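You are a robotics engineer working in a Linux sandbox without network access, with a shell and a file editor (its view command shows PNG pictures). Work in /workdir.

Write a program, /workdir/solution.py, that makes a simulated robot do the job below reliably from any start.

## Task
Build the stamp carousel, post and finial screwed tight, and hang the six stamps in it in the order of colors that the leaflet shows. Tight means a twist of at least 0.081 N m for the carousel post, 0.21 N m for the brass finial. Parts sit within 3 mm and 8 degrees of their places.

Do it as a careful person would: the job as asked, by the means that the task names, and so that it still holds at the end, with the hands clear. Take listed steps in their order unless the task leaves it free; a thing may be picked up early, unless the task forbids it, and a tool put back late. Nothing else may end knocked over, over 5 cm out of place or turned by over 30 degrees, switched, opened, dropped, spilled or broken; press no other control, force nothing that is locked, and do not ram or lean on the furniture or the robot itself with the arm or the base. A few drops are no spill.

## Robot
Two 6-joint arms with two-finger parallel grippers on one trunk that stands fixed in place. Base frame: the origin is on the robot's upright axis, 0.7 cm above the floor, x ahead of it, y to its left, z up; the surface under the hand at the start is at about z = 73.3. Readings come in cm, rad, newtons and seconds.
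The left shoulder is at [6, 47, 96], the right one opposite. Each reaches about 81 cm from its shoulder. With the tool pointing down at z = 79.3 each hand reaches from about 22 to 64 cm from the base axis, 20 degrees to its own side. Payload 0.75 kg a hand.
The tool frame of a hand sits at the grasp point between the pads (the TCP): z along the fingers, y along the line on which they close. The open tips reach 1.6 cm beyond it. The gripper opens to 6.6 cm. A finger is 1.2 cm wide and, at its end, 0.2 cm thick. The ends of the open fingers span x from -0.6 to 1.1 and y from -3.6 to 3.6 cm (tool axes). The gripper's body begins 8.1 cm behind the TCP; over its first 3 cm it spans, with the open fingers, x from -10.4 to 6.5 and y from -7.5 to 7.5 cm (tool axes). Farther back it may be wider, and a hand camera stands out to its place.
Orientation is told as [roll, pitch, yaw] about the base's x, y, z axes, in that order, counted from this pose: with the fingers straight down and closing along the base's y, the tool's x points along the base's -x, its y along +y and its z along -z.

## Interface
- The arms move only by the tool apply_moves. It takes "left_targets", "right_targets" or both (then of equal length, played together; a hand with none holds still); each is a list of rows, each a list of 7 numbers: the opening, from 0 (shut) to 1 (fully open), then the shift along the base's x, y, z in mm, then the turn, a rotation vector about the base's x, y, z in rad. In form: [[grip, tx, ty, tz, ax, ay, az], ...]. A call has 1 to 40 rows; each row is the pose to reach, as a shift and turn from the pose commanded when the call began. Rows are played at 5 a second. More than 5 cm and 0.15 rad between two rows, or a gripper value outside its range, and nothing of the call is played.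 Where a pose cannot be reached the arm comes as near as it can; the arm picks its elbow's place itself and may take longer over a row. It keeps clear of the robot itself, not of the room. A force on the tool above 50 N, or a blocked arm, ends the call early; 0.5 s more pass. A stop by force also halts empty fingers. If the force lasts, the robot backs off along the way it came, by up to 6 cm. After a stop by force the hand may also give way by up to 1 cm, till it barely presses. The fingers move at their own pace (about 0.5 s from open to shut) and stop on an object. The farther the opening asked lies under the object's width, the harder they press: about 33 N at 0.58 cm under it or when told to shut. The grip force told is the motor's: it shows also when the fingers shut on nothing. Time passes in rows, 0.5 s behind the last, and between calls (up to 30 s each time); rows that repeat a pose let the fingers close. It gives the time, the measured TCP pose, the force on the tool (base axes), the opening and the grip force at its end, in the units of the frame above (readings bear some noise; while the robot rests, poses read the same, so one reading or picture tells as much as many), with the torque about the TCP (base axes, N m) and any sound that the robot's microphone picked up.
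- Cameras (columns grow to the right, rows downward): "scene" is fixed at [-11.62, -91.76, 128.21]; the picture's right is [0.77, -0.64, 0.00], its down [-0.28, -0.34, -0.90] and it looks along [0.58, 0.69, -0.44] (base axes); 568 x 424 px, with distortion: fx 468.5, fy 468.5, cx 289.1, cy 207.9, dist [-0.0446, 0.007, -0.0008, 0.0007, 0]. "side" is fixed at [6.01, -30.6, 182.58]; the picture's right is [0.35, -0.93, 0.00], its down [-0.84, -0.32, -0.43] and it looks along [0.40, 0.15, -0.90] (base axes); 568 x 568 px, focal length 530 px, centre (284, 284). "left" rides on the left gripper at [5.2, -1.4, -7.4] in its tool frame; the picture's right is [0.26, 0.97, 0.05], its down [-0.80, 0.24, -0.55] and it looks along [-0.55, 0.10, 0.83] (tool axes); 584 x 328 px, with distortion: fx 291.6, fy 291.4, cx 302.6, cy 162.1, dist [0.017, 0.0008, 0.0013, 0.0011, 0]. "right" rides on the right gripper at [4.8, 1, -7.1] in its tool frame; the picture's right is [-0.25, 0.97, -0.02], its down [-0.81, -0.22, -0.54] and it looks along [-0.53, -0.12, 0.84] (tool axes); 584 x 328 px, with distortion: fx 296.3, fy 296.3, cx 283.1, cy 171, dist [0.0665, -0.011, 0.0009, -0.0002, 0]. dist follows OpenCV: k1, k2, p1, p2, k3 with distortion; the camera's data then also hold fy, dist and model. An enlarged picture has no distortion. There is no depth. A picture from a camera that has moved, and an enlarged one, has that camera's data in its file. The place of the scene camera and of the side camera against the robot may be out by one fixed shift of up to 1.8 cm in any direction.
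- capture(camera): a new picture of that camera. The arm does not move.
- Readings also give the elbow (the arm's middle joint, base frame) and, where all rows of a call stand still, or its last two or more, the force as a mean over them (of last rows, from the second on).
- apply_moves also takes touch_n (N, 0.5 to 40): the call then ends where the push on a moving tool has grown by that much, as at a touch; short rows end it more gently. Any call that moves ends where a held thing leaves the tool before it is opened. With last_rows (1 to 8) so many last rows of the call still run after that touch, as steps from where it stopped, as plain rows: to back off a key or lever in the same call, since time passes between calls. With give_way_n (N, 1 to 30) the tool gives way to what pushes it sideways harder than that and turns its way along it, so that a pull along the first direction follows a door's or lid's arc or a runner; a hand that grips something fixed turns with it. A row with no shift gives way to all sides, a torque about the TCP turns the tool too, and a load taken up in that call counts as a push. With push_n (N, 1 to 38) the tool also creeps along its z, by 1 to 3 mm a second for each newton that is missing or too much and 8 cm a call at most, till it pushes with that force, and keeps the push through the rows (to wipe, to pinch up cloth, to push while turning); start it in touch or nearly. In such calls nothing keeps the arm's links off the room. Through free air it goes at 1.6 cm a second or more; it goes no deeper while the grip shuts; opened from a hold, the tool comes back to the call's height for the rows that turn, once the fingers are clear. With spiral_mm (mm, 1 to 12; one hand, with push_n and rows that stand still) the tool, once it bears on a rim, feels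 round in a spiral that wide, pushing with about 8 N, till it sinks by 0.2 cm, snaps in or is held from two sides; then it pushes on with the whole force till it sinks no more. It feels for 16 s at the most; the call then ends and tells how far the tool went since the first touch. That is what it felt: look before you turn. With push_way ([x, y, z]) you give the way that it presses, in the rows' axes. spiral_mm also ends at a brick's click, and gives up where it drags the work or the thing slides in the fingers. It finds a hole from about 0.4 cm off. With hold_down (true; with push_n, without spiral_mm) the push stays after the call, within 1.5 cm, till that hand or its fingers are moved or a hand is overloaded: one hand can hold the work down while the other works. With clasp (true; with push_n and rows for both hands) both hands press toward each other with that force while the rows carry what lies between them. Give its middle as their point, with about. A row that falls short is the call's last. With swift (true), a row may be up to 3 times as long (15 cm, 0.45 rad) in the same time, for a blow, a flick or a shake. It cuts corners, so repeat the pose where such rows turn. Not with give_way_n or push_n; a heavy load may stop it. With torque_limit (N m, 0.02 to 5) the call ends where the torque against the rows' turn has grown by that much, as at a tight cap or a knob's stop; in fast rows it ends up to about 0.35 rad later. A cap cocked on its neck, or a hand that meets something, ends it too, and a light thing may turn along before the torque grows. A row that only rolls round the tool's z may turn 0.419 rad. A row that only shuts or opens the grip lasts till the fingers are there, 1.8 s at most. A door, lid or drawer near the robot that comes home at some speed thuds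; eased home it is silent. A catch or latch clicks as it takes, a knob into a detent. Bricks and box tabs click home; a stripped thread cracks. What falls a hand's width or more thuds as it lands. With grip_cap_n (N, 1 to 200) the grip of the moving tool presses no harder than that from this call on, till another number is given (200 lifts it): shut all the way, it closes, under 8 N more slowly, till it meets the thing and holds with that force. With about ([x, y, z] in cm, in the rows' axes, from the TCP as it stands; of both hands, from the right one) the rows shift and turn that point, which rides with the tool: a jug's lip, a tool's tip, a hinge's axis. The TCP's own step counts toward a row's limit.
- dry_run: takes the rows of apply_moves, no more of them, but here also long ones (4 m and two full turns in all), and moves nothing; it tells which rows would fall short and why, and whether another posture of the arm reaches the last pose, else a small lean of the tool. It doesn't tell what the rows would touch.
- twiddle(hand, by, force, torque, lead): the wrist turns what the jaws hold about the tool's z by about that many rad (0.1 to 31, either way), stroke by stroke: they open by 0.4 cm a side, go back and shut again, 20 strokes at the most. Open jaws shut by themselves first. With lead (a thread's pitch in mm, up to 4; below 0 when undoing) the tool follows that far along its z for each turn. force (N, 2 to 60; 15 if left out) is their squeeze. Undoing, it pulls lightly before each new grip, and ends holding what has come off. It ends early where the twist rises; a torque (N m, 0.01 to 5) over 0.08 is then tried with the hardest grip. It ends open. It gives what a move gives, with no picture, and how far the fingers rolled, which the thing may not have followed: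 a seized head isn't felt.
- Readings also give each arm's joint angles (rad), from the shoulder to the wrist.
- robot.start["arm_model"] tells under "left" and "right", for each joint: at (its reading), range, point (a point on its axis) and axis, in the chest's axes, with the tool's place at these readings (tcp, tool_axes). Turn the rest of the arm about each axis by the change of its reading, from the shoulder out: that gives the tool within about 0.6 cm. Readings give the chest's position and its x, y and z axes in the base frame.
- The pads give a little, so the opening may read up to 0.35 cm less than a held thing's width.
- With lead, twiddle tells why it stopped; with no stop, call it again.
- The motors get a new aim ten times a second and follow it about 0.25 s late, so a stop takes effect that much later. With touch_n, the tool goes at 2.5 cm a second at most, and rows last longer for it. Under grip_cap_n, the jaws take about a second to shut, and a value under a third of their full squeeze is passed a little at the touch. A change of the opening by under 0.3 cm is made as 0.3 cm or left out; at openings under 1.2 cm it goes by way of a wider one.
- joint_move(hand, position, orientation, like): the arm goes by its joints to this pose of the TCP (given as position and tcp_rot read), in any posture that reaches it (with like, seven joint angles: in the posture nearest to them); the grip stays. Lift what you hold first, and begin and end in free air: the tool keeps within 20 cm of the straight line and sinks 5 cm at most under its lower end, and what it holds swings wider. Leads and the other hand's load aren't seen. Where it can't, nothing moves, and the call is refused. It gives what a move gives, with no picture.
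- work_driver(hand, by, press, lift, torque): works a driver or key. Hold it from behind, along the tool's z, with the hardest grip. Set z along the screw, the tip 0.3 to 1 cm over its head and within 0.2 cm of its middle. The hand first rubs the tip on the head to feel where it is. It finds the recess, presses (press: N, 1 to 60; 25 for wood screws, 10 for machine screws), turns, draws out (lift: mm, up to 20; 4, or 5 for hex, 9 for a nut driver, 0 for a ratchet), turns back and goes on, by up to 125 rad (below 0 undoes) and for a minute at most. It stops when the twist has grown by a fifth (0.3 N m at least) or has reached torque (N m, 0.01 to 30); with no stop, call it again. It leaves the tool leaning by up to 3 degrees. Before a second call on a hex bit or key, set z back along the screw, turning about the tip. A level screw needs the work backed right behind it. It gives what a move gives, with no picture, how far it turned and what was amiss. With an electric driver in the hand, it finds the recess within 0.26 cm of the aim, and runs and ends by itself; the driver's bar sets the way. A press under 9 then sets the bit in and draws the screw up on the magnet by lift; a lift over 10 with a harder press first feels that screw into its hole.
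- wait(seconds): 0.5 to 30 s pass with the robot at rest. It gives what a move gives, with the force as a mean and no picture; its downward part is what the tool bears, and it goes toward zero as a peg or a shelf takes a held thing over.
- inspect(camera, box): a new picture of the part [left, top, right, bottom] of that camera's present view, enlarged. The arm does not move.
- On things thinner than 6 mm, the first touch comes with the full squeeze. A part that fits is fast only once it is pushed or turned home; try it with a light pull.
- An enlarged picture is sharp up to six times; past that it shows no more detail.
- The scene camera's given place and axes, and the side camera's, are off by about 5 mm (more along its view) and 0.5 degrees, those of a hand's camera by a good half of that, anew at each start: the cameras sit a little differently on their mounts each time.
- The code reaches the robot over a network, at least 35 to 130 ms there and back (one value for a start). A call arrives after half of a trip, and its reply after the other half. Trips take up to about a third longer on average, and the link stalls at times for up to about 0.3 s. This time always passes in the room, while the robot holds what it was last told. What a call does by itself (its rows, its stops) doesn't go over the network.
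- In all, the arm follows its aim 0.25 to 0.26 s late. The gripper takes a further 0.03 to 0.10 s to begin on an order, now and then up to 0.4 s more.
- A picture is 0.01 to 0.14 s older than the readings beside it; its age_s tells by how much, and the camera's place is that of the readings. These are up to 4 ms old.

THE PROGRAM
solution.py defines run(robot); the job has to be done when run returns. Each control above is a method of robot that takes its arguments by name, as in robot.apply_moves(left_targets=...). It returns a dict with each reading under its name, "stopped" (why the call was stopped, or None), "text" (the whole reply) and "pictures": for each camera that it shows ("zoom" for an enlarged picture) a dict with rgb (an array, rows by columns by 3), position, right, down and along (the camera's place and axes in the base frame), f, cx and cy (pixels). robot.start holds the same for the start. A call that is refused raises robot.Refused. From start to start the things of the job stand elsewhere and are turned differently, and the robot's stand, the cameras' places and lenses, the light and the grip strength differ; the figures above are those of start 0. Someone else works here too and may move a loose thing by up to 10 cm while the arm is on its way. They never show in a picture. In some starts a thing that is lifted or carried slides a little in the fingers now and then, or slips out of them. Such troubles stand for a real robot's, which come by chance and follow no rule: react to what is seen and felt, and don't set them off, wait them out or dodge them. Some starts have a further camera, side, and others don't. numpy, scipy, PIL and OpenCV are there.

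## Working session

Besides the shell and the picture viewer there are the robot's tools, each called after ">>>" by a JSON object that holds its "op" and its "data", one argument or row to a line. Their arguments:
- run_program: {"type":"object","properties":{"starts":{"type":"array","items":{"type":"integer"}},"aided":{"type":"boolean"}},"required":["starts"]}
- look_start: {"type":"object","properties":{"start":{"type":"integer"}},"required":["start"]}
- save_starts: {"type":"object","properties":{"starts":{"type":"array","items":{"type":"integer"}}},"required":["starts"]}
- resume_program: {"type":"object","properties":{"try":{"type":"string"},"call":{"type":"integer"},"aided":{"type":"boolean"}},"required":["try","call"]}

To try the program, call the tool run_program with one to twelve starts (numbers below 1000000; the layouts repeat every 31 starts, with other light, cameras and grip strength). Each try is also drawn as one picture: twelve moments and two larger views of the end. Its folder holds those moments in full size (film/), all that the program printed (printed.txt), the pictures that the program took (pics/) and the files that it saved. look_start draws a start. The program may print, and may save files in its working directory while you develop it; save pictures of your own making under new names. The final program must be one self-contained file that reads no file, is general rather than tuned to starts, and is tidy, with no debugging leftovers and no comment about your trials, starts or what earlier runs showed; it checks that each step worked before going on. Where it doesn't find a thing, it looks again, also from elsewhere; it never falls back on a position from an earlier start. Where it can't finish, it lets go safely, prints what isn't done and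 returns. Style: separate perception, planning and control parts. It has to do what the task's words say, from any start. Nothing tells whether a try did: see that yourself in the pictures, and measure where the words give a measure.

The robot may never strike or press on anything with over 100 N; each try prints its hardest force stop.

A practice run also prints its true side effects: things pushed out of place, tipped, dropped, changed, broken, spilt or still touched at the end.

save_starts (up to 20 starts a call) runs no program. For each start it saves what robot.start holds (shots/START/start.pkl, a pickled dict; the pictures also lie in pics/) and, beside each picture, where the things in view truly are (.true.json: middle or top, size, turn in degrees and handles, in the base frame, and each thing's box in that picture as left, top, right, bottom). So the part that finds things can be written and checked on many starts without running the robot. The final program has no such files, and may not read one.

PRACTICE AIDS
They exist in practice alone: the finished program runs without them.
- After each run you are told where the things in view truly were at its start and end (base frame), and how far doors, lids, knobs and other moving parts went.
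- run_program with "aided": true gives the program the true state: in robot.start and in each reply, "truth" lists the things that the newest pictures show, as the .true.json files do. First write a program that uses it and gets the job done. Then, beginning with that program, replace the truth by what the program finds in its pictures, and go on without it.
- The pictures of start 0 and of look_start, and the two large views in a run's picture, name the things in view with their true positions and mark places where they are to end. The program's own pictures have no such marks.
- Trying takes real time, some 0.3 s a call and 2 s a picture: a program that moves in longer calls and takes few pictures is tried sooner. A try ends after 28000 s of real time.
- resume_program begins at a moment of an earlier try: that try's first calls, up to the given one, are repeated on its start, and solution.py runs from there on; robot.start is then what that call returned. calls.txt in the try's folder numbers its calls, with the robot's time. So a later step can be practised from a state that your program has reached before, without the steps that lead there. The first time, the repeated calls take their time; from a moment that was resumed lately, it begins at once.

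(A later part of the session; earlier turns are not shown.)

```bash
cd /workdir/dev; cat src/60_skills.py
```

```text
# ======================================================================================
# Control: joining the parts
# ======================================================================================

def search_pattern(*radii):
    """No shift, then rings of level shifts."""
    return [np.zeros(3)] + [radius * heading(angle) for ring, radius in enumerate(radii, 1)
                            for angle in np.arange(6 * ring) * np.pi / 3 / ring]


class Screwing:
    """Screws the post onto the foot, or the finial onto the post, stroke by stroke."""

    FIRST_ROLL, STROKE = -2.4, 4.7
    PRESS, HARD_PRESSES = 3.0, (7.0, 12.0, 18.0, 18.0)
    RISE = 0.06                             # N m: the twist that shows that a part is down
    RESERVE, LEAST_RESERVE = 0.075, 0.02    # N m: what is added to the twist asked for, to be sure

    def __init__(self, hand, name):
        self.hand, self.arm, self.scene = hand, hand.arm, hand.scene
        self.name, self.screw = name, SCREWS[name]
        self.drag, self.angle = [], 0.0

    def _over_stud(self, shift):
        """The pose of the load with its mouth at a shift from the top of the stud, and the wrist wound back."""
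        mouth = self.scene.stud_top(self.name) + shift
        return make_pose(mouth, pointing_down(self.arm.kinematics, mouth, self.FIRST_ROLL) @ self.hand.load.pose)

    def _look_at_both(self, views, level):
        views.append(self.hand.look(level))
        self.scene.measure_carousel(views[-2:], level)
        load = self.hand.load
        if lean(load.pose, -UP) > 0.1 or norm(load.level(0)[:2]) > 0.45:
            raise Trouble(f"{load} sits askew in the fingers")

    def start(self):
        """Sets the load on the stud and turns it until the thread has centred it and draws it down."""
        hand, views = self.hand, []
        hand.travel(hand.tool_for(self._over_stud(4 * UP)))
        self._look_at_both(views, 0.4)
        hand.carry(self._over_stud(1.0 * UP))
        self._look_at_both(views, 0.2)
        for attempt in range(4):
            hand.carry(self._over_stud(0.3 * UP * (attempt == 0)), 0.2, touching=attempt > 0)
            hand.align(self._over_stud(0.3 * UP * (attempt == 0)))
            hand.require(self.arm.bear(self.PRESS + 2))
            if self._catches(0.18 + 0.04 * attempt):
                hand.require(self.arm.bear(0))
                hand.let_go()
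                self.scene.mount(self.name)
                return
            hand.require(self.arm.roll(-self.STROKE - 0.4))
            self.angle = 0.0
        raise Trouble(f"the thread of {hand.load} does not catch")

    def _catches(self, play):
        height = self.arm.pose[2, 3]
        self._turn(1.2)
        sinking = height - self.arm.pose[2, 3]
        try:
            self._look_at_both([], 0.2)
        except Trouble:
            if not self.hand.grips(self.hand.load):
                raise
            return False
        mouth = self.hand.held.level(0) - self.scene.stud_top(self.name)
        return sinking > 0.025 and norm(mouth[:2]) < play + 0.2 * (mouth[2] < -0.2)

    def finish(self):
        """Runs the part down until the twist rises, and tightens it."""
        hand, presses = self.hand, list(self.HARD_PRESSES)
        while presses:
            turns_left = self.screw.turns - (self.angle + self.STROKE) / (2 * np.pi)
            self._grip_anew(self.FIRST_ROLL, self.screw.off_axis, self.screw.grip_force)
            hand.require(self.arm.bear(self.PRESS))
            seated = self._turn(0.3, watchful=True) if turns_left < 1.2 else self._turn(1.2)
            self._ease_and_open()
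            if seated or turns_left < -0.5:
                twist = self._tighten(presses[0])
                if twist > self.screw.tight + (self.RESERVE if len(presses) > 2 else self.LEAST_RESERVE):
                    return
                if twist > self.RISE or turns_left < -3:
                    presses.pop(0)
        raise Trouble(f"the {self.name} does not get tight")

    def return_to_work(self):
        """Brings the open fingers over the part, whose thread has caught before."""
        thing = self.scene.things[self.name]
        self.hand.open(opening_for(thing))
        self.hand.travel(pointing_down(self.arm.kinematics, thing.level(thing.shape.height) + 4 * UP, self.FIRST_ROLL))
        self.scene.measure(self.name, [self.hand.look()], freedom(0.5, 0.3))

    def retighten(self):
        """Twists the finial once more, and through it the post, since work on the disc may have eased them."""
        self.return_to_work()
        for press in self.HARD_PRESSES[1:]:
            twist = self._tighten(press)
            self.hand.back_off()
            self.scene.follow_turn(self.hand.look(), 0.0)
            if twist > self.screw.tight + self.LEAST_RESERVE:
                return
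        raise Trouble("the carousel does not get tight")

    def turn_carousel(self, angle):
        """Turns the whole carousel clockwise by its tight finial, for a stroke at most."""
        self.return_to_work()
        self._grip_anew(self.FIRST_ROLL, self.screw.off_axis, 200)
        count = int(np.ceil(min(angle, self.STROKE) / 0.8))
        for step in [min(angle, self.STROKE) / count] * count:
            self.hand.require(self.arm.bear(0) or self.arm.roll(step, 0.1))
            self.scene.follow_turn(self.hand.look(), -0.8 * step)    # the finial slips a little in the fingers
        self._ease_and_open()
        self.hand.back_off()
        self.scene.follow_turn(self.hand.look(), 0.0)

    def _grip_anew(self, roll, off_axis, force):
        hand, arm = self.hand, self.arm
        hand.require(arm.roll(roll - arm.posture[5] * arm.kinematics.mirror))
        thing = self.scene.measure(self.name, [hand.look()], freedom(0.25, 0.12))
        tool = (pointing_down(arm.kinematics, thing.level(self.screw.tips) + TIPS * UP, roll)
                @ make_pose([-off_axis, 0, 0]))
        if norm((tool - arm.pose)[:3, 3]) > 0.5:
            hand.move(tool, 0.3)
        arm.settle(tool, TIPS * UP, 0.1, 0.15)
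        hand.shut_on(thing, force)

    def _ease_and_open(self):
        self.hand.require(self.arm.bear(0))
        self.hand.open(opening_for(self.scene.things[self.name]))

    def _turn(self, step, watchful=False):
        """Rolls for a stroke. Returns True if it stopped because the twist rose over what free turning takes."""
        count = int(np.ceil(self.STROKE / step))
        for _ in range(count):
            self.hand.require(self.arm.roll(self.STROKE / count))
            self.angle += self.STROKE / count
            if watchful and self._twist(1) > self.RISE - 0.01 and self._twist(4) > self.RISE:
                return True
            self.drag.append(self.arm.twist())
        return False

    def _twist(self, readings):
        return self.arm.twist(readings) - np.median(self.drag)

    def _tighten(self, press):
        """Twists with the hardest grip, leaning on the part so that the foot stays. Returns the twist reached."""
        self._grip_anew(0.0, PAD_MIDDLE, 200)
        self.hand.require(self.arm.bear(press))
        wanted, twists = self.screw.tight + self.RESERVE, []
        while len(twists) < 25 and max(twists, default=0) <= wanted:
            self.hand.require(self.arm.roll(0.02))
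            twists.append(self._twist(4 if self._twist(1) > wanted - 0.02 else 1))
        self._ease_and_open()
        return twists[-1] if twists[-1] > wanted else np.mean(twists[-10:])


def measure_post(hand):
    """Takes the mean of where the post is seen from all round, which evens out the camera's errors."""
    top, posts = hand.scene.things["post"].level(SHAPES["post"].height), []
    for roll in (-2.1, 0.0, 2.1):
        hand.travel(pointing_down(hand.arm.kinematics, top + 3.2 * UP, roll))
        posts.append(hand.scene.measure("post", [hand.look()], freedom(0.25, 0.1)))
    hand.scene.put(posts[0].at(make_pose(np.mean([post.level(0) for post in posts], axis=0), posts[0].pose)))


def find_post(hand):
    """Feels for the top of the post with the bore of the disc that is in the fingers."""
    top, axis = hand.scene.things["post"].level(SHAPES["post"].height), hand.load.pose[:3, 2]

    def over_post(shift):
        return make_pose(top + shift, straightened(hand.held).pose)

    for shift in search_pattern(0.2, 0.4):
        hand.carry(over_post(shift + 1.0 * UP))
        hand.look(0.25)
        if lean(hand.load.pose, axis) > 0.45:
            break
        hand.carry(over_post(shift + 0.3 * UP), 0.2)
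        hand.align(over_post(shift + 0.3 * UP))
        hand.carry(over_post(shift - 0.65 * UP), 0.1, touching=True)
        if hand.held.level(0)[2] < top[2] - 0.25:
            return
    raise Trouble("the disc does not find the post")


def lower_disc(hand):
    """Slides the disc down the post onto the shoulder, and wiggles it to and fro where it sticks."""
    shoulder, start = hand.scene.things["post"].level(POST_SHOULDER)[2], straightened(hand.held).pose
    height, wiggles = start[2, 3], 0
    while height > shoulder - 0.55 and wiggles < 24:
        aside = min(0.1 * np.sqrt(wiggles), 0.3) * heading(2.6 * wiggles)
        hand.carry(shifted(start, aside + (height - 0.65 - start[2, 3]) * UP), 0.1, touching=True)
        before, height = height, hand.held.level(0)[2]
        if height > before - 0.15:
            wiggles += 1
            if height < shoulder + 0.5:
                hand.require(hand.arm.bear(0))
                hand.let_go()
                hand.scene.mount("disc")
                return hand.back_off()
    raise Trouble("the disc does not come to rest on the post's shoulder")


def look_under_rim(hand, name, tilts):
    """A picture of the disc in which the block of a stamp that hangs under it shows best how it is turned."""
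    scene = hand.scene
    stamp, disc = scene.things[name], scene.things["disc"]
    top, outward = stamp.level(stamp.shape.height), heading(azimuth(stamp.middle - disc.middle))

    def worth(view):
        probes = EdgeProbes(view, stamp, scene.others(name), 60)
        motion = norm(probes.jacobian[:, 5]) * np.sqrt(probes.share / max(len(probes.points), 1))
        return motion * min(share_in_sight(view, disc, scene.others("disc")), 0.45) - 1.5 - 0.5 * lean(view.tool, -UP)

    tools = [make_pose(top + out * outward + height * UP, tool_axes(azimuth(outward) + turn))
             for out, height, turn in box((-3, 0, 3, 6), (5, 9), np.arange(8) * np.pi / 4)]
    reaching = heading(azimuth(top - hand.arm.kinematics.shoulder) - np.pi / 2)
    hand.open(FULL_OPENING)
    return hand.look_from([turned(tool, tilt * reaching) for tilt in tilts for tool in tools], worth)


class Hanging:
    """Leads a stamp's neck through a slot of the disc and lets the knob down on the seat."""

    def __init__(self, hand, number):
        self.hand, self.scene, self.number = hand, hand.scene, number

    @staticmethod
    def way_out(seat):
        """Shifts from a seat: up, out of the slot, and clear of the disc."""
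        return [0.7 * UP, 2.8 * seat[:3, 1] + 0.7 * UP, 3.8 * seat[:3, 1] + 3.5 * UP]

    def _seat(self, shift=np.zeros(3)):
        """The load's pose at a shift from its seat, with a slight bias away from the slot."""
        inward = -self.scene.seat(self.number)[:3, 1]
        return shifted(self.scene.seat_for(self.hand.held, self.number), shift + 0.04 * inward)

    def _stage(self, number):
        return self._seat(self.way_out(self.scene.seat(self.number))[number])

    def bring(self, goal):
        """Brings the load from afar to the mouth of its slot; `goal` tells which way round."""
        hand, scene = self.hand, self.scene
        views = [hand.look_at("disc", hand.tool_for(goal))]
        scene.measure_carousel(views, 0.5)
        hand.travel(hand.tool_for(self._stage(2)))
        hand.carry(self._stage(1))
        scene.measure_carousel(views + [hand.look()], 0.2)
        hand.align(self._stage(1), KNOB_UNDERSIDE, 0.1)

    def take_hold(self, hop):
        """Grips a stamp that is in the slot, and lifts its knob off the disc."""
        hand = self.hand
        self.scene.measure_carousel(hand.approach(hop), 0.4)
        hand.seize(hop.name)
        hand.move(shifted(hand.arm.pose, 0.5 * UP), 0.1, touching=True)

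    def lead_out(self):
        for stage in range(3):
            self.hand.carry(self._stage(stage), 0.15, touching=True)

    def let_down(self):
        """Leads the load along the slot, sets it on its seat and lets go."""
        hand, scene = self.hand, self.scene
        try:
            hand.carry(self._stage(0), 0.12, touching=True)
            view = hand.look()
            if share_in_sight(view, scene.things["disc"], scene.others("disc")) > 0.08:
                scene.measure_carousel([view], 0.15)
            if norm((hand.held.level(KNOB_UNDERSIDE) - self._seat()[:3, 3])[:2]) > 0.9:
                raise Trouble(f"{hand.load} does not go into its slot")
            hand.align(self._seat(0.3 * UP), KNOB_UNDERSIDE, 0.07)
        except Trouble:
            if hand.grips(hand.load):
                self.lead_out()
            raise
        hand.carry(self._seat(), 0.1, touching=True)
        hand.let_go()
        hand.back_off()
```

```bash
cd /workdir/dev; cat src/70_job.py
```

```text
# ======================================================================================
# The job
# ======================================================================================

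class Job:
    """The steps of the leaflet, each tried again after a fresh look round if it goes wrong."""

    TRIES, MOST_STEPS = 7, 32

    def __init__(self, robot):
        link = Link(robot)
        self.arms = [Arm(link, side) for side in SIDES]
        self.hands = {arm.side: Hand(arm) for arm in self.arms}
        self.hands["left"].partner, self.hands["right"].partner = self.hands["right"], self.hands["left"]
        self.scene = self.order = self.site = self.screwing = None
        self.readings, self.seats, self.hung = itertools.count(), {}, set()
        self.steps = [("read the leaflet", "leaflet", self.read), ("get the foot into reach", "foot", self.set_foot),
                      ("screw the post tight", "post", self.screw_on), ("put the disc on", "disc", self.put_on),
                      ("screw the finial tight", "finial", self.screw_on)]
        self.last_steps = [("try post and finial for tightness", "disc", self.retighten),
                           ("look the stamps over", "disc", self.look_over)]

    def run(self):
        """Does the steps, and goes on with the other stamps if one can't be hung. Returns the steps not done."""
        failed, count = [], itertools.count()
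        while self.steps and next(count) < self.MOST_STEPS:
            title, name, step = self.steps[0]
            if not self.insist(step, name):
                if failed or name not in COLOURS:
                    break
                failed.append(title)
            self.steps.pop(0)
        if self.scene and not any(self.attempt(self.clear_hands) for _ in range(3)):
            failed.append("get the hands clear")
        return failed + [title for title, _, _ in self.steps]

    @staticmethod
    def attempt(action, *arguments):
        """Whether the action ran to its end."""
        try:
            action(*arguments)
        except Exception as trouble:
            print(f"{type(trouble).__name__}: {trouble}.")
            return False
        return True

    def insist(self, step, name):
        for arm in self.arms:
            arm.tried.clear()
        return any(self.attempt(self.try_step, step, name, number) for number in range(self.TRIES))

    def try_step(self, step, name, number):
        if self.scene and (number or name not in self.scene.things):
            self.clear_hands()
            self.look_round([name], number)
        step(name)

    def clear_hands(self):
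        for hand in self.hands.values():
            hand.withdraw()

    @staticmethod
    def tour(arm, postures):
        """Pictures from postures high over the table."""
        views = []
        for posture in postures:
            if arm.sweep(np.linspace(arm.posture, posture, 30)[1:]):
                raise Trouble(f"the {arm.side} arm is held up")
            views.append(arm.look())
        arm.sweep(np.linspace(arm.posture, rest_posture(arm), 30)[1:])
        return views

    def read(self, _):
        """Calibrates the arms on the leaflet and reads the order of the colours."""
        for arm in self.arms:
            arm.glide(shifted(arm.pose, (arm.kinematics.shoulder[2] + 10 - arm.pose[2, 3]) * UP), 1.0)
            self.tour(arm, [])
        views, attempt = [], next(self.readings)
        for arm in self.arms:
            views += self.tour(arm, leaflet_postures(arm, attempt))
        calibration = Calibration(views, [arm.errors for arm in self.arms]).solve()
        self.order, leaflet = read_leaflet(calibration)
        self.scene = Scene(leaflet)
        for hand in self.hands.values():
            hand.scene = self.scene
        self.steps += [(f"hang the {colour} stamp", colour, self.hang) for colour in self.order] + self.last_steps

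    def look_round(self, needed, number):
        """Finds everything anew; looks from more places, and for odd poses, if something is lost or in doubt."""
        scene, views = self.scene, []
        doubtful = number > 1 or (number and any(name not in scene.things for name in needed))
        for turn in range(3):
            for hand in self.hands.values():
                hand.open(FULL_OPENING)
                for posture in survey_postures(hand.arm, max(number - 1, 0) + turn):
                    if hand.planner().allows(posture, Planner.MARGIN):
                        hand.go(posture)
                        views.append(hand.look())
                hand.rest()
            missing = Survey(scene, views).run(thorough=doubtful or turn > 0)
            if not missing:
                break
        if set(missing) & {"foot", *needed}:
            raise Trouble("not found: " + ", ".join(str(Thing(name)) for name in missing))
        scene.first_views = scene.first_views or views

    def fetch(self, name, poses, shifts):
        """Gets a thing into a hand that can take it to one of these poses. Returns the hand and the pose."""
        for _ in range(6):
            hop = Transfer(self.scene, self.arms, self.scene.things[name]).first_hop(poses, shifts)
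            hand = self.hands[hop.side]
            try:
                hand.pick(hop)
            except Surprise:
                hand.withdraw()
                continue
            hand.arm.tried.append(hop.goal @ hop.grasp)
            if hop.final:
                return hand, hop.goal
            hand.put_down(hop.goal)
        raise Trouble(f"no good grip on {Thing(name)} was found")

    def set_foot(self, name):
        """Slides the foot to where the arms can build on it."""
        for _ in range(3):
            foot = self.scene.things[name]
            if self.site is None or norm(self.site - foot.level(0)) > 2.5:
                self.site = building_site(self.scene, self.arms)
            way = self.site - foot.level(0)
            if norm(way) < 2.5:
                return
            hop = Transfer(self.scene, self.arms, foot, stud_grasps(foot, way), tight=True).best_grasp([way / 2, way])
            self.hands[hop.side].slide_foot(hop, self.site)
        raise Trouble("the foot does not come into reach")

    def screw_on(self, name):
        if name in self.scene.mounted:
            self.screwing.return_to_work()
        else:
            if name == "post":
                self.set_foot("foot")
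            self.screwing = Screwing(self.fetch(name, all_round(self.scene.stud_top(name)), [4 * UP])[0], name)
            self.screwing.start()
        hand = self.screwing.hand
        self.screwing.finish()
        hand.back_off()
        if name == "post":
            measure_post(hand)
        else:
            self.scene.measure_carousel([hand.look()], 0.6)

    def put_on(self, name):
        if name not in self.scene.mounted:
            hand, goal = self.fetch(name, all_round(self.scene.things["post"].level(POST_SHOULDER)), [5.5 * UP])
            hand.travel(hand.tool_for(shifted(goal, 5.5 * UP)))
            find_post(hand)
            lower_disc(hand)

    def hands_near(self, points):
        return sorted(self.hands.values(), key=lambda hand: norm(points - hand.arm.kinematics.shoulder).sum())

    def hang(self, colour):
        scene = self.scene
        stamps = [thing.middle for thing in scene.others(*scene.mounted) if thing.kind == "stamp"]
        shoulder = self.hands_near(stamps)[0].arm.kinematics.shoulder
        if not self.seats:      # the far seats are filled first, while no stamps hang in the way
            first = max(range(6), key=lambda number: norm(scene.seat(number + 1)[:3, 3] - shoulder))
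            self.seats = {name: number % 6 for number, name in enumerate(self.order, first)}
        number = self.seats[colour]
        self.hung.discard(colour)
        for _ in range(3):
            try:
                Hanging(self.get_to_slot(colour), number).let_down()
                self.review(colour)
            except OutOfReach:
                angle = azimuth(scene.seat(number + 1)[:3, 1]) - azimuth(shoulder - scene.things["disc"].middle)
                if np.cos(angle) > 0.8:
                    raise
                self.screwing.turn_carousel(angle % (2 * np.pi))
            if colour in scene.mounted:
                return self.hung.add(colour)
        raise Trouble(f"{Thing(colour)} does not sit well")

    def get_to_slot(self, colour):
        """Returns a hand that holds the stamp before its slot, or in it."""
        scene, number = self.scene, self.seats[colour]
        slot = scene.slot_of(scene.things[colour])
        if slot is not None:
            hop = Transfer(scene, self.arms, scene.things[colour]).best_grasp(Hanging.way_out(scene.seat(slot)))
            hand = self.hands[hop.side]
            Hanging(hand, slot).take_hold(hop)
            if slot == number:
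                return hand
            Hanging(hand, slot).lead_out()
            hand.withdraw()
        seat = scene.seat(number)
        hand, goal = self.fetch(colour, [seat, turned(seat, np.pi * UP)], Hanging.way_out(seat))
        Hanging(hand, number).bring(goal)
        return hand

    def review(self, colour):
        hands = self.hands_near(place(self.scene.seat(self.seats[colour]), [0, 8, 0]))
        for tilts, hand in itertools.product(((0.0, 0.3), (0.6, 0.9)), hands):
            with contextlib.suppress(OutOfSight):
                return self.scene.review(colour, self.seats[colour], look_under_rim(hand, colour, tilts))

    def retighten(self, _):
        self.screwing.retighten()

    def look_over(self, _):
        """Looks at each hung stamp once more; those that sit badly are to be hung anew, and looked over again."""
        for colour in self.order:
            if colour in self.scene.mounted:
                self.review(colour)
        upset = [colour for colour in self.order if colour in self.hung and colour not in self.scene.mounted]
        if upset:
            self.steps += [(f"hang the {colour} stamp anew", colour, self.hang) for colour in upset] + self.last_steps


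def run(robot):
    left_over = Job(robot).run()
    if left_over:
        print(f"Not done: {'; '.join(left_over)}.")
    else:
        print("The carousel is built and the stamps hang in it.")
```

```bash
cd /workdir/dev; cat src/35_scene.py
```

```text
# ======================================================================================
# Perception: finding the parts on the table
# ======================================================================================

class Search:
    """Seeks shapes on the table by how well their outlines run along edges in several pictures."""

    CORNER, STEP, TILE, TILES = np.array([10.0, -75.0]), 0.3, 32, (8, 14)

    def __init__(self, views, table, known):
        self.views, self.table, self.known = views, table, list(known)
        self.fields = [self._edge_field(view) for view in views]
        cells = np.moveaxis(np.indices(np.array(self.TILES) * self.TILE), 0, 2)
        self.grid = np.dstack([self.CORNER + self.STEP * cells, np.full(cells.shape[:2], table)])

    @staticmethod
    def _edge_field(view):
        """Each pixel's edge as a vector of twice its angle, of length 1 for a clear edge; and a weight."""
        image = view.softened(2.0)
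        dx, dy = cv2.Sobel(image, -1, 1, 0, scale=1 / 8), cv2.Sobel(image, -1, 0, 1, scale=1 / 8)
        xx, xy, yy = (cv2.GaussianBlur(np.sum(product, axis=2), (0, 0), 0.8) for product in (dx * dx, dx * dy, dy * dy))
        power = xx + yy + 6.0 ** 2
        return np.dstack([yy - xx, -2 * xy, power]) / power[..., None]

    def _open_fields(self):
        """The edge fields without the fingers and the things that are known."""
        fields = []
        for view, field in zip(self.views, self.fields):
            pixels = np.dstack(np.meshgrid(*(np.arange(1.5, size, 4) for size in view.size)))
            clear = in_sight(view, view.eye + 80 * view.rays(pixels.reshape(-1, 2)), self.known)
            clear = cv2.erode(clear.reshape(pixels.shape[:2]).astype(np.float32), np.ones((3, 3)))
            fields.append(field * cv2.resize(clear, tuple(view.size))[..., None])
        return fields

    def spots_like(self, template, count):
        """The points of the table where a thing, posed about the origin, best matches the pictures."""
        sums, fields = np.zeros(self.grid.shape[:2] + (2,), np.float32), self._open_fields()
        for i, j in np.ndindex(self.TILES):
            tile = np.s_[i * self.TILE:(i + 1) * self.TILE, j * self.TILE:(j + 1) * self.TILE]
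            middle = self.grid[tile].mean(axis=(0, 1))
            thing, shifts = template.at(shifted(template.pose, middle)), (self.grid[tile] - middle).reshape(-1, 3)
            for view, field in zip(self.views, fields):
                if view.shows(thing.middle, -5) and norm(middle - view.eye) < 62:
                    points, along, outline = edge_points(view, thing, 30)
                    (x, y), values = along[outline].T, sample(field, view.project(points[outline, None] + shifts))
                    match = (x * x - y * y) @ values[..., 0] + 2 * x * y @ values[..., 1]
                    weight = values[..., 2].sum(axis=0)
                    sums[tile] += np.column_stack([match, weight]).reshape(self.TILE, -1, 2) / len(x)
        scores = sums[..., 0] / (sums[..., 1] + 0.8)
        return [self.grid[i, j] for i, j in peaks(scores, 6, count) if scores[i, j] > 0.15]

    def flats(self, height):
        """The pictures laid on a level plane, and where on it they show anything."""
        return map(np.array, zip(*[laid_flat(view, self.grid + height * UP, self.known) for view in self.views]))

    def dark_spots(self, height, count):
        """The points of the table over which, at a height, there is something large, round and dark."""
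        images, masks = self.flats(height)
        image = np.where(masks.any(axis=0)[..., None], masked_median(images, masks), np.float32(90))
        return [self.grid[i, j] for i, j in peaks(dark_rounds(image, 4.4 / self.STEP, 7.8 / self.STEP), 20, count)]

    def flat_ground(self, foot):
        """Points of the green table and of the wooden boards, and how far all round each the ground is flat."""
        images, masks = self.flats(0.0)
        logs = np.log(np.array([cv2.GaussianBlur(image, (0, 0), 1.0) for image in images]) + 5)
        greenness, warmth = logs[..., 1] - logs[..., 0], logs[..., 0] - logs[..., 2]
        away = self.grid - foot.level(0)
        mostly_table = (abs(away[..., 0] - 14) < 22) & (abs(away[..., 1]) < 48)
        for camera in {id(view.errors) for view in self.views}:
            own = np.array([id(view.errors) == camera for view in self.views])
            if np.any(masks[own] & mostly_table):
                greenness[own] -= np.percentile(greenness[own][masks[own] & mostly_table], 75)
                warmth[own] -= np.percentile(warmth[own][masks[own] & mostly_table], 25)
        unseen = distance_transform_edt(~masks.any(axis=0), return_indices=True)
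        spots, rooms = self.grid.copy(), np.zeros(self.grid.shape[:2])
        for height, looks in ((0.0, (abs(greenness) < 0.11) & (abs(warmth) < 0.16)), (BOARD_THICKNESS, warmth > 0.33)):
            ground = (np.sum(masks * np.where(looks, 1.0, -0.9), axis=0) > 0)[tuple(unseen[1])] & (unseen[0] < 10)
            ground[norm(away) < foot.shape.radius * foot.scale + 1.5] = height == 0
            ground = np.pad(cv2.medianBlur(ground.astype(np.uint8), 5), 1)
            room = cv2.distanceTransform(ground, cv2.DIST_L2, 5)[1:-1, 1:-1] * self.STEP
            spots[room > rooms, 2] = self.table + height
            rooms = np.maximum(rooms, room)
        return spots[::4, ::4].reshape(-1, 3), rooms[::4, ::4].ravel()

    def best_fit(self, thing, spot, poses, spread):
        """The best fit of a thing that has one of some poses about a spot."""
        fits = [Fit(thing.at(shifted(pose, spot)), self.views, spread, self.known, count=70).solve((1.0,))
                for pose in poses]
        fits = [fit.solve((0.5, 0.15, 0.05)) for fit in sorted(fits, key=lambda fit: -fit.evidence)[:2]]
        return max(fits, key=lambda fit: fit.evidence)

    def fit_near(self, thing):
        return self.best_fit(thing, np.zeros(3), [thing.pose], freedom(0.3, 0.2, 0.03 * (lean(thing.pose) > 0.01), 0.1))

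    def fits_for(self, thing, poses, spread, count):
        """The best fits at the spots that look most like the thing in the first of the poses."""
        return [self.best_fit(thing, spot, poses, spread) for spot in self.spots_like(thing.at(poses[0]), count)]

    def accept(self, fits, least):
        """The things of the best fits that are good enough, not yet known and clear of others; now they are known."""
        count = len(self.known)
        for fit in sorted(fits, key=lambda fit: -fit.evidence):
            thing = fit.thing
            if fit.evidence > least and not any(own.name == thing.name or own.overlaps(thing) for own in self.known):
                self.known.append(thing)
        return self.known[count:]


def yawed(pose, count, period=2 * np.pi):
    return [upright(np.zeros(3), k * period / count) @ pose for k in range(count)]


DISC_TURNS = yawed(np.eye(4), 4, np.pi / 3)


def resting(thing, tilt, roll=0.0):
    """The pose of a thing that rests on the ground with its axis tilted, with its grip over the origin."""
    thing = thing.at(make_pose(axes=rotation([tilt, 0, 0]) @ rotation(roll * UP)))
    lowest = thing.points(thing.shape.solid.corners)[:, 2].min()
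    return shifted(thing.pose, -np.r_[thing.level(GRIPS[thing.kind].height)[:2], lowest])


def lying(thing):
    return resting(thing, 1.52 if thing.kind == "stamp" else np.pi / 2)


def colour_at(points, views, others):
    seen = np.vstack([sample(view.rgb, view.project(points))[in_sight(view, points, others)] for view in views])
    return np.median(seen, axis=0) if len(seen) else np.full(3, 128.0)


def knob_colour(stamp, views, others):
    """The name of the colour that a stamp's knob has in the pictures; hue counts for more than brightness."""
    colour = colour_at(stamp.points(box(*[(-0.4, 0.4)] * 3) + KNOB_MIDDLE * UP), views, others)
    ratios = np.log((colour + 15.0) / (np.array([USUAL_COLOURS[name] for name in COLOURS]) + 15.0))
    return COLOURS[norm(ratios - 0.75 * ratios.mean(axis=1, keepdims=True)).argmin()]


def block_turn(view, stamp, others):
    """By how much the long edges on the near side of an upright stamp's block are turned against its pose."""
    xs, ys = np.arange(-1.9, 1.9, 0.03), np.arange(-0.8, 0.8, 0.03) + 1.2 * np.sign(stamp.own(view.eye)[1])
    image, mask = laid_flat(view, stamp.points(box(xs, ys, [BLOCK_TOP])).reshape(len(xs), -1, 3), others)
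    rise = np.gradient(image, axis=1) * mask[..., None]
    return np.radians(max(np.arange(-25, 25.5, 0.5),
                          key=lambda angle: np.sum(rotate(rise, -angle, order=1).sum(axis=0) ** 2) - abs(angle)))


class Scene:
    """What is known of the table and of the things that are not in a hand. `mounted` things make up the carousel."""

    def __init__(self, leaflet):
        self.things, self.mounted = {"leaflet": leaflet}, ["foot"]
        self.table, self.scale = leaflet.skin[:, 2].min(), None
        self.spots = self.room = None
        self.last_seen, self.first_views = {}, []

    @property
    def next_part(self):
        return next((name for name in PARTS if name not in self.mounted), None)

    def others(self, *names):
        return [thing for name, thing in self.things.items() if name not in names]

    def obstacles(self, *without):
        return np.vstack([thing.skin for thing in self.others(*without)])

    def peril(self, points):
        """By how much points are nearer to the table's edge than is safe for a thing that may fall."""
        borders = ConvexHull(self.spots[self.room > 4, :2]).equations
        return np.maximum(0, 9 + (points[..., :2] @ borders[:, :2].T + borders[:, 2]).max(axis=-1))

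    def put(self, thing):
        """Notes a thing's pose. What is mounted moves as one, but a screwed part may run along its thread."""
        if thing.name in self.mounted and thing.name in self.things:
            motion = thing.pose @ inverse(self.things[thing.name].pose)
            motion[2, 3] *= thing.name not in SCREWS
            for name in self.mounted:
                self.things[name] = self.things[name].at(motion @ self.things[name].pose)
        self.things[thing.name] = self.last_seen[thing.name] = thing
        return thing

    def take(self, name):
        """Takes a thing out of the scene."""
        self.mounted = [other for other in self.mounted if other != name]
        return self.things.pop(name)

    def mount(self, name):
        """Makes a thing a part of the carousel."""
        thing = straightened(self.things[name])
        if name in PARTS:
            foot = self.things["foot"]
            self.put(foot.at(shifted(foot.pose, (thing.middle - foot.middle) * [1, 1, 0])))
        self.things[name] = thing
        self.mounted.append(name)

    def measure(self, name, views, spread):
        """Fits a thing afresh near where it is thought to be."""
        fit = refit(self.things[name], views, spread, self.others(name))
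        if not fit.convincing:
            raise Trouble(f"{fit.thing} is not where it was seen")
        return self.put(fit.thing)

    def measure_carousel(self, views, level):
        if "disc" in self.mounted:
            return self.measure("disc", views, freedom(level, 0.5 * level, yaw=0.2 * level))
        return self.measure("foot", views, freedom(level, 0.3 * level))

    def turn_disc(self, angle):
        self.put(self.things["disc"].at(turned(self.things["disc"].pose, angle * UP)))

    def match_stamps(self, views, angles):
        """Turns the carousel by that one of some angles at which the hung stamps are seen best."""
        hung, centre = [self.things[name] for name in self.mounted if name in COLOURS], self.things["disc"].middle
        others = self.others(*COLOURS)

        def evidence(angle):
            stamps = [stamp.at(turned(stamp.pose, angle * UP, centre)) for stamp in hung]
            return sum(Fit(stamp, views, freedom(0.15, 0.1), others, count=70).solve().evidence
                       for stamp in stamps if knob_colour(stamp, views, others) == stamp.name) - 0.1 * bool(angle)

        self.turn_disc(max(angles, key=evidence))

    def follow_turn(self, view, angle):
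        """Finds the carousel again after it was turned by roughly this angle."""
        self.turn_disc(angle)
        self.measure_carousel([view], 0.4)
        self.match_stamps([view], 0.06 * np.arange(-12, 13))
        self.measure_carousel([view], 0.2)

    def stud_top(self, name):
        """The top of the thread that the post or the finial goes on."""
        if name == "post":
            return self.things["foot"].level(SHAPES["foot"].height)
        return self.things["disc"].level(SHAPES["post"].height - POST_SHOULDER)

    def seat(self, number):
        """The pose of a stamp that hangs in a seat of the disc, with its y axis outward. Seats count clockwise."""
        disc = self.things["disc"]
        angle = -number * np.pi / 3
        return upright(disc.points(SEAT_RADIUS * heading(angle) + (PLATE_TOP - KNOB_UNDERSIDE) * UP),
                       azimuth(disc.pose[:3, 0]) + angle - np.pi / 2)

    def seat_for(self, stamp, number):
        """That one of a seat's two poses which is nearer to a stamp's."""
        seat = self.seat(number)
        return turned(seat, np.pi * UP * (seat[:3, 0] @ stamp.pose[:3, 0] < 0))

    def slot_of(self, thing):
        """The number of the seat in whose slot a thing hangs; None if it is elsewhere."""
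        gaps = [norm(thing.level(0) - self.seat(number)[:3, 3]) for number in range(6) if "disc" in self.mounted]
        return int(np.argmin(gaps)) if min(gaps, default=np.inf) < 2.5 else None

    def sits_well(self, name, number):
        """Whether a stamp is well within what is allowed; most so outward, where the slot does not hold it."""
        stamp = self.things[name]
        seated = stamp.at(self.seat_for(stamp, number))
        offset = (stamp.level(KNOB_UNDERSIDE) - seated.level(KNOB_UNDERSIDE)) @ self.seat(number)[:3, :3]
        return (norm(offset[:2]) < 0.75 * ALLOWED_SHIFT and offset[1] < 0.48 * ALLOWED_SHIFT
                and abs(offset[2]) < ALLOWED_SHIFT
                and norm(rotation_vector(stamp.pose @ inverse(seated.pose))) < 0.75 * ALLOWED_TURN)

    def review(self, name, number, view):
        """Sees how a stamp sits in its seat; only if it sits well does it count as a part of the carousel."""
        self.measure_carousel([view], 0.4)
        stamp = self.take(name)
        seat = self.seat_for(stamp, number)
        stamp = stamp.at(shifted(seat, (stamp.level(0) - seat[:3, 3]) * [1, 1, 0]))
        self.put(stamp.at(turned(stamp.pose, block_turn(view, stamp, self.others()) * UP)))
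        with contextlib.suppress(Trouble):
            self.measure(name, [view], freedom(0.15, 0.05))
            if self.sits_well(name, number):
                self.mount(name)


class Survey:
    """Finds the carousel and the loose things in pictures from high over the table, and notes them in the scene."""

    PLAIN = 0.45        # evidence with which a fit is taken at once; fainter ones get what is left over
    FAINT = {"disc": 0.37, "stamp": 0.31, "post": 0.29, "finial": 0.37}
    OFF_TABLE = 13.5    # the peril of places beyond the table's edge

    def __init__(self, scene, views):
        self.scene, self.views = scene, views
        self.search = Search(views, scene.table, [scene.things["leaflet"]])

    def run(self, thorough):
        """Returns the names of what is not seen. If thorough, it seeks things in odd places and poses, too."""
        scene = self.scene
        if not self._find_carousel():
            return ["foot"]
        loose = [Thing(name, scene.scale) for name in PARTS + COLOURS if name not in scene.mounted]
        scene.things = {name: scene.things[name] for name in ["leaflet", *scene.mounted]}
        self.search = search = Search(self.views, scene.table, scene.others())
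        found, fits = [], {}
        for kind in self.FAINT:
            wanted = [thing for thing in loose if thing.kind == kind]
            if wanted:
                fits[kind] = self._candidates(wanted, thorough)
                found += search.accept(fits[kind], self.PLAIN)
        for kind, own in fits.items():
            found += search.accept(own, self.FAINT[kind] + 0.05 * (not thorough))
        for thing in found:
            self._note(thing)
        scene.spots, scene.room = search.flat_ground(scene.things["foot"])
        return [thing.name for thing in loose if thing.name not in scene.things]

    def _candidates(self, wanted, thorough):
        """Fits over the table for some things of one kind. Those of stamps are named by their colour."""
        scene, kind = self.scene, wanted[0].kind
        usual, odd = {"disc": (self._discs, self._odd_discs), "stamp": (self._stamps, self._odd_stamps),
                      "post": (self._posts, self._odd_posts), "finial": (self._finials, self._odd_finials)}[kind]
        fits = [self.search.fit_near(scene.last_seen[own.name]) for own in wanted if own.name in scene.last_seen]
        fits += usual(*wanted)
        if thorough:
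            fits += [fit for fit in odd(*wanted) if fit.evidence > self.FAINT[kind] and self._is_new(fit)]
        if kind == "stamp":
            for fit in fits:
                fit.thing.name = knob_colour(fit.thing, self.views, self.search.known)
        return [fit for fit in fits if scene.spots is None or scene.peril(fit.thing.middle) < self.OFF_TABLE]

    def _is_new(self, fit):
        """Whether the edges that a fit lies on were not yet there before the work began."""
        before = Fit(fit.thing, self.scene.first_views, freedom(0.2, 0.2), count=70).solve((1.0, 0.2))
        return before.quality < 0.65 * fit.quality

    def _true_end_up(self, finial):
        """The pose of a finial that stands on one of its ends: a dark spot on top is its bore."""
        half = finial.shape.height * finial.scale / 2 * UP
        others = [other for other in self.search.known if other is not finial]
        spot, ring = (colour_at(finial.middle + half + lathe((radius, 0))[0], self.views, others).sum()
                      for radius in (0.12, 0.7))
        return turned(make_pose(finial.middle - half), [np.pi * (spot < 0.6 * ring), 0, 0], finial.middle)

    def _note(self, thing):
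        scene, name = self.scene, thing.name
        on_end = name == "finial" and abs(thing.pose[2, 2]) > 0.92
        thing = scene.put(thing.at(self._true_end_up(thing)) if on_end else thing)
        if name in SCREWS and lean(thing.pose) < 0.25:
            scene.put(straightened(thing))
            if name == scene.next_part and norm(thing.level(0.3) - scene.stud_top(name)) < 0.7:
                scene.mount(name)

    def _find_carousel(self):
        scene, search = self.scene, self.search
        if scene.next_part == "disc" and "disc" not in scene.things:
            fit = search.best_fit(Thing("disc", scene.scale), scene.things["post"].level(POST_SHOULDER), DISC_TURNS,
                                  freedom(0.5, 0.2, yaw=0.15))
            if fit.evidence > 0.42:
                scene.mount(scene.put(fit.thing).name)
        thing, poses, spread, spots, least = Thing("foot"), [np.eye(4)], freedom(0.8, 0.6, size=0.05), [], 0.58
        if scene.scale:
            thing, least = (scene.things["disc"], 0.3) if "disc" in scene.mounted else (scene.things["foot"], 0.42)
            spots = [np.r_[thing.pose[:2, 3], scene.table]]
            poses = [turned(shifted(thing.pose, -spots[0]), yaw * UP) for yaw in np.linspace(-0.4, 0.4, 5)]
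            spread = freedom(0.8, 0.2, yaw=0.1)
        spots += search.dark_spots(poses[0][2, 3] + 0.6, 3)
        for found in search.accept([search.best_fit(thing, spot, poses, spread) for spot in spots], least):
            scene.scale = scene.put(found).scale
            scene.table = scene.things["foot"].pose[2, 3]
            if "disc" in scene.mounted:     # the disc alone looks the same after a sixth of a turn
                scene.match_stamps(self.views, np.arange(6) * np.pi / 3)
            return True
        return False

    def _discs(self, disc):
        return [self.search.best_fit(disc, spot + 0.4 * UP, DISC_TURNS, freedom(0.8, 0.4, 0.04, 0.15))
                for spot in self.search.dark_spots(0.7, 3)]

    def _odd_discs(self, disc):
        return [self.search.best_fit(disc, spot + 0.9 * UP, DISC_TURNS, freedom(1.2, 0.8, 0.15, 0.15))
                for spot in self.search.dark_spots(0.7, 3)]

    def _by_knobs(self, stamps, height, poses, spread):
        """Fits of a stamp at the spots where a knob seems to be."""
        stamp = stamps[0]
        middle = stamp.at(poses[0]).level(KNOB_MIDDLE) + height * UP
        knob = Thing("knob", stamp.scale, make_pose(middle - KNOB_MIDDLE * stamp.scale * UP))
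        return [self.search.best_fit(stamp, spot + height * UP, poses, spread)
                for spot in self.search.spots_like(knob, len(stamps) + 2)]

    def _stamps(self, *stamps):
        return (self._by_knobs(stamps, 0.3, yawed(np.eye(4), 4, np.pi), freedom(0.3, 0.4, yaw=0.35))
                + self._by_knobs(stamps, 0.3, yawed(lying(stamps[0]), 12), freedom(0.4, 0.3, 0.03, 0.25)))

    def _odd_stamps(self, *stamps):
        askew = [pose for tilt, roll in ((1.25, 0), (1.8, 0), (1.75, np.pi / 2))
                 for pose in yawed(resting(stamps[0], tilt, roll), 12)]
        fits = self._by_knobs(stamps, 1.2, yawed(np.eye(4), 4, np.pi), freedom(0.4, 0.4, 0.15, 0.35))
        for poses in (askew, askew[::-1]):
            fits += self._by_knobs(stamps, 0.3, poses, freedom(0.5, 0.5, 0.15, 0.25))
        if "disc" in self.scene.mounted:
            fits += [self.search.best_fit(stamps[0], 0.6 * seat[:3, 1], [seat], freedom(0.5, 0.15, 0.03, 0.2))
                     for seat in map(self.scene.seat, range(6))]
        return fits

    def _on_its_stud(self, part):
        if part.name != self.scene.next_part:
            return []
        return [self.search.fit_near(part.at(make_pose(self.scene.stud_top(part.name) - 0.3 * UP)))]

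    def _posts(self, post):
        return self.search.fits_for(post, [make_pose(0.4 * UP)], freedom(0.3, 0.4), 3)

    def _odd_posts(self, post):
        fits = self._on_its_stud(post)
        for pose in yawed(shifted(lying(post), 0.3 * UP), 18, np.pi):
            fits += self.search.fits_for(post, yawed(pose, 2), freedom(0.5, 0.3, 0.04, 0.08), 2)
        return fits

    def _finials(self, finial):
        return self.search.fits_for(finial, [make_pose(0.4 * UP)], freedom(0.3, 0.4, 0.25), 3)

    def _tumbled_finials(self, finial, height):
        poses = [make_pose(height * UP), shifted(resting(finial, np.pi), height * UP)]
        fits = self.search.fits_for(finial, poses, freedom(0.3, 0.4, 0.25), 3)
        for pose in yawed(shifted(lying(finial), height * UP), 6, np.pi):
            fits += self.search.fits_for(finial, yawed(pose, 2), freedom(0.3, 0.4, 0.05, 0.25), 2)
        return fits

    def _odd_finials(self, finial):
        fits = self._on_its_stud(finial) + self._tumbled_finials(finial, 0.4)
        if "disc" in self.scene.mounted:
            plate = self.scene.things["disc"].level(PLATE_TOP)
            fits += [fit for fit in self._tumbled_finials(finial, plate[2] - self.scene.table)
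                     if norm(fit.thing.middle - plate) < DISC_RADIUS]
        return fits
```

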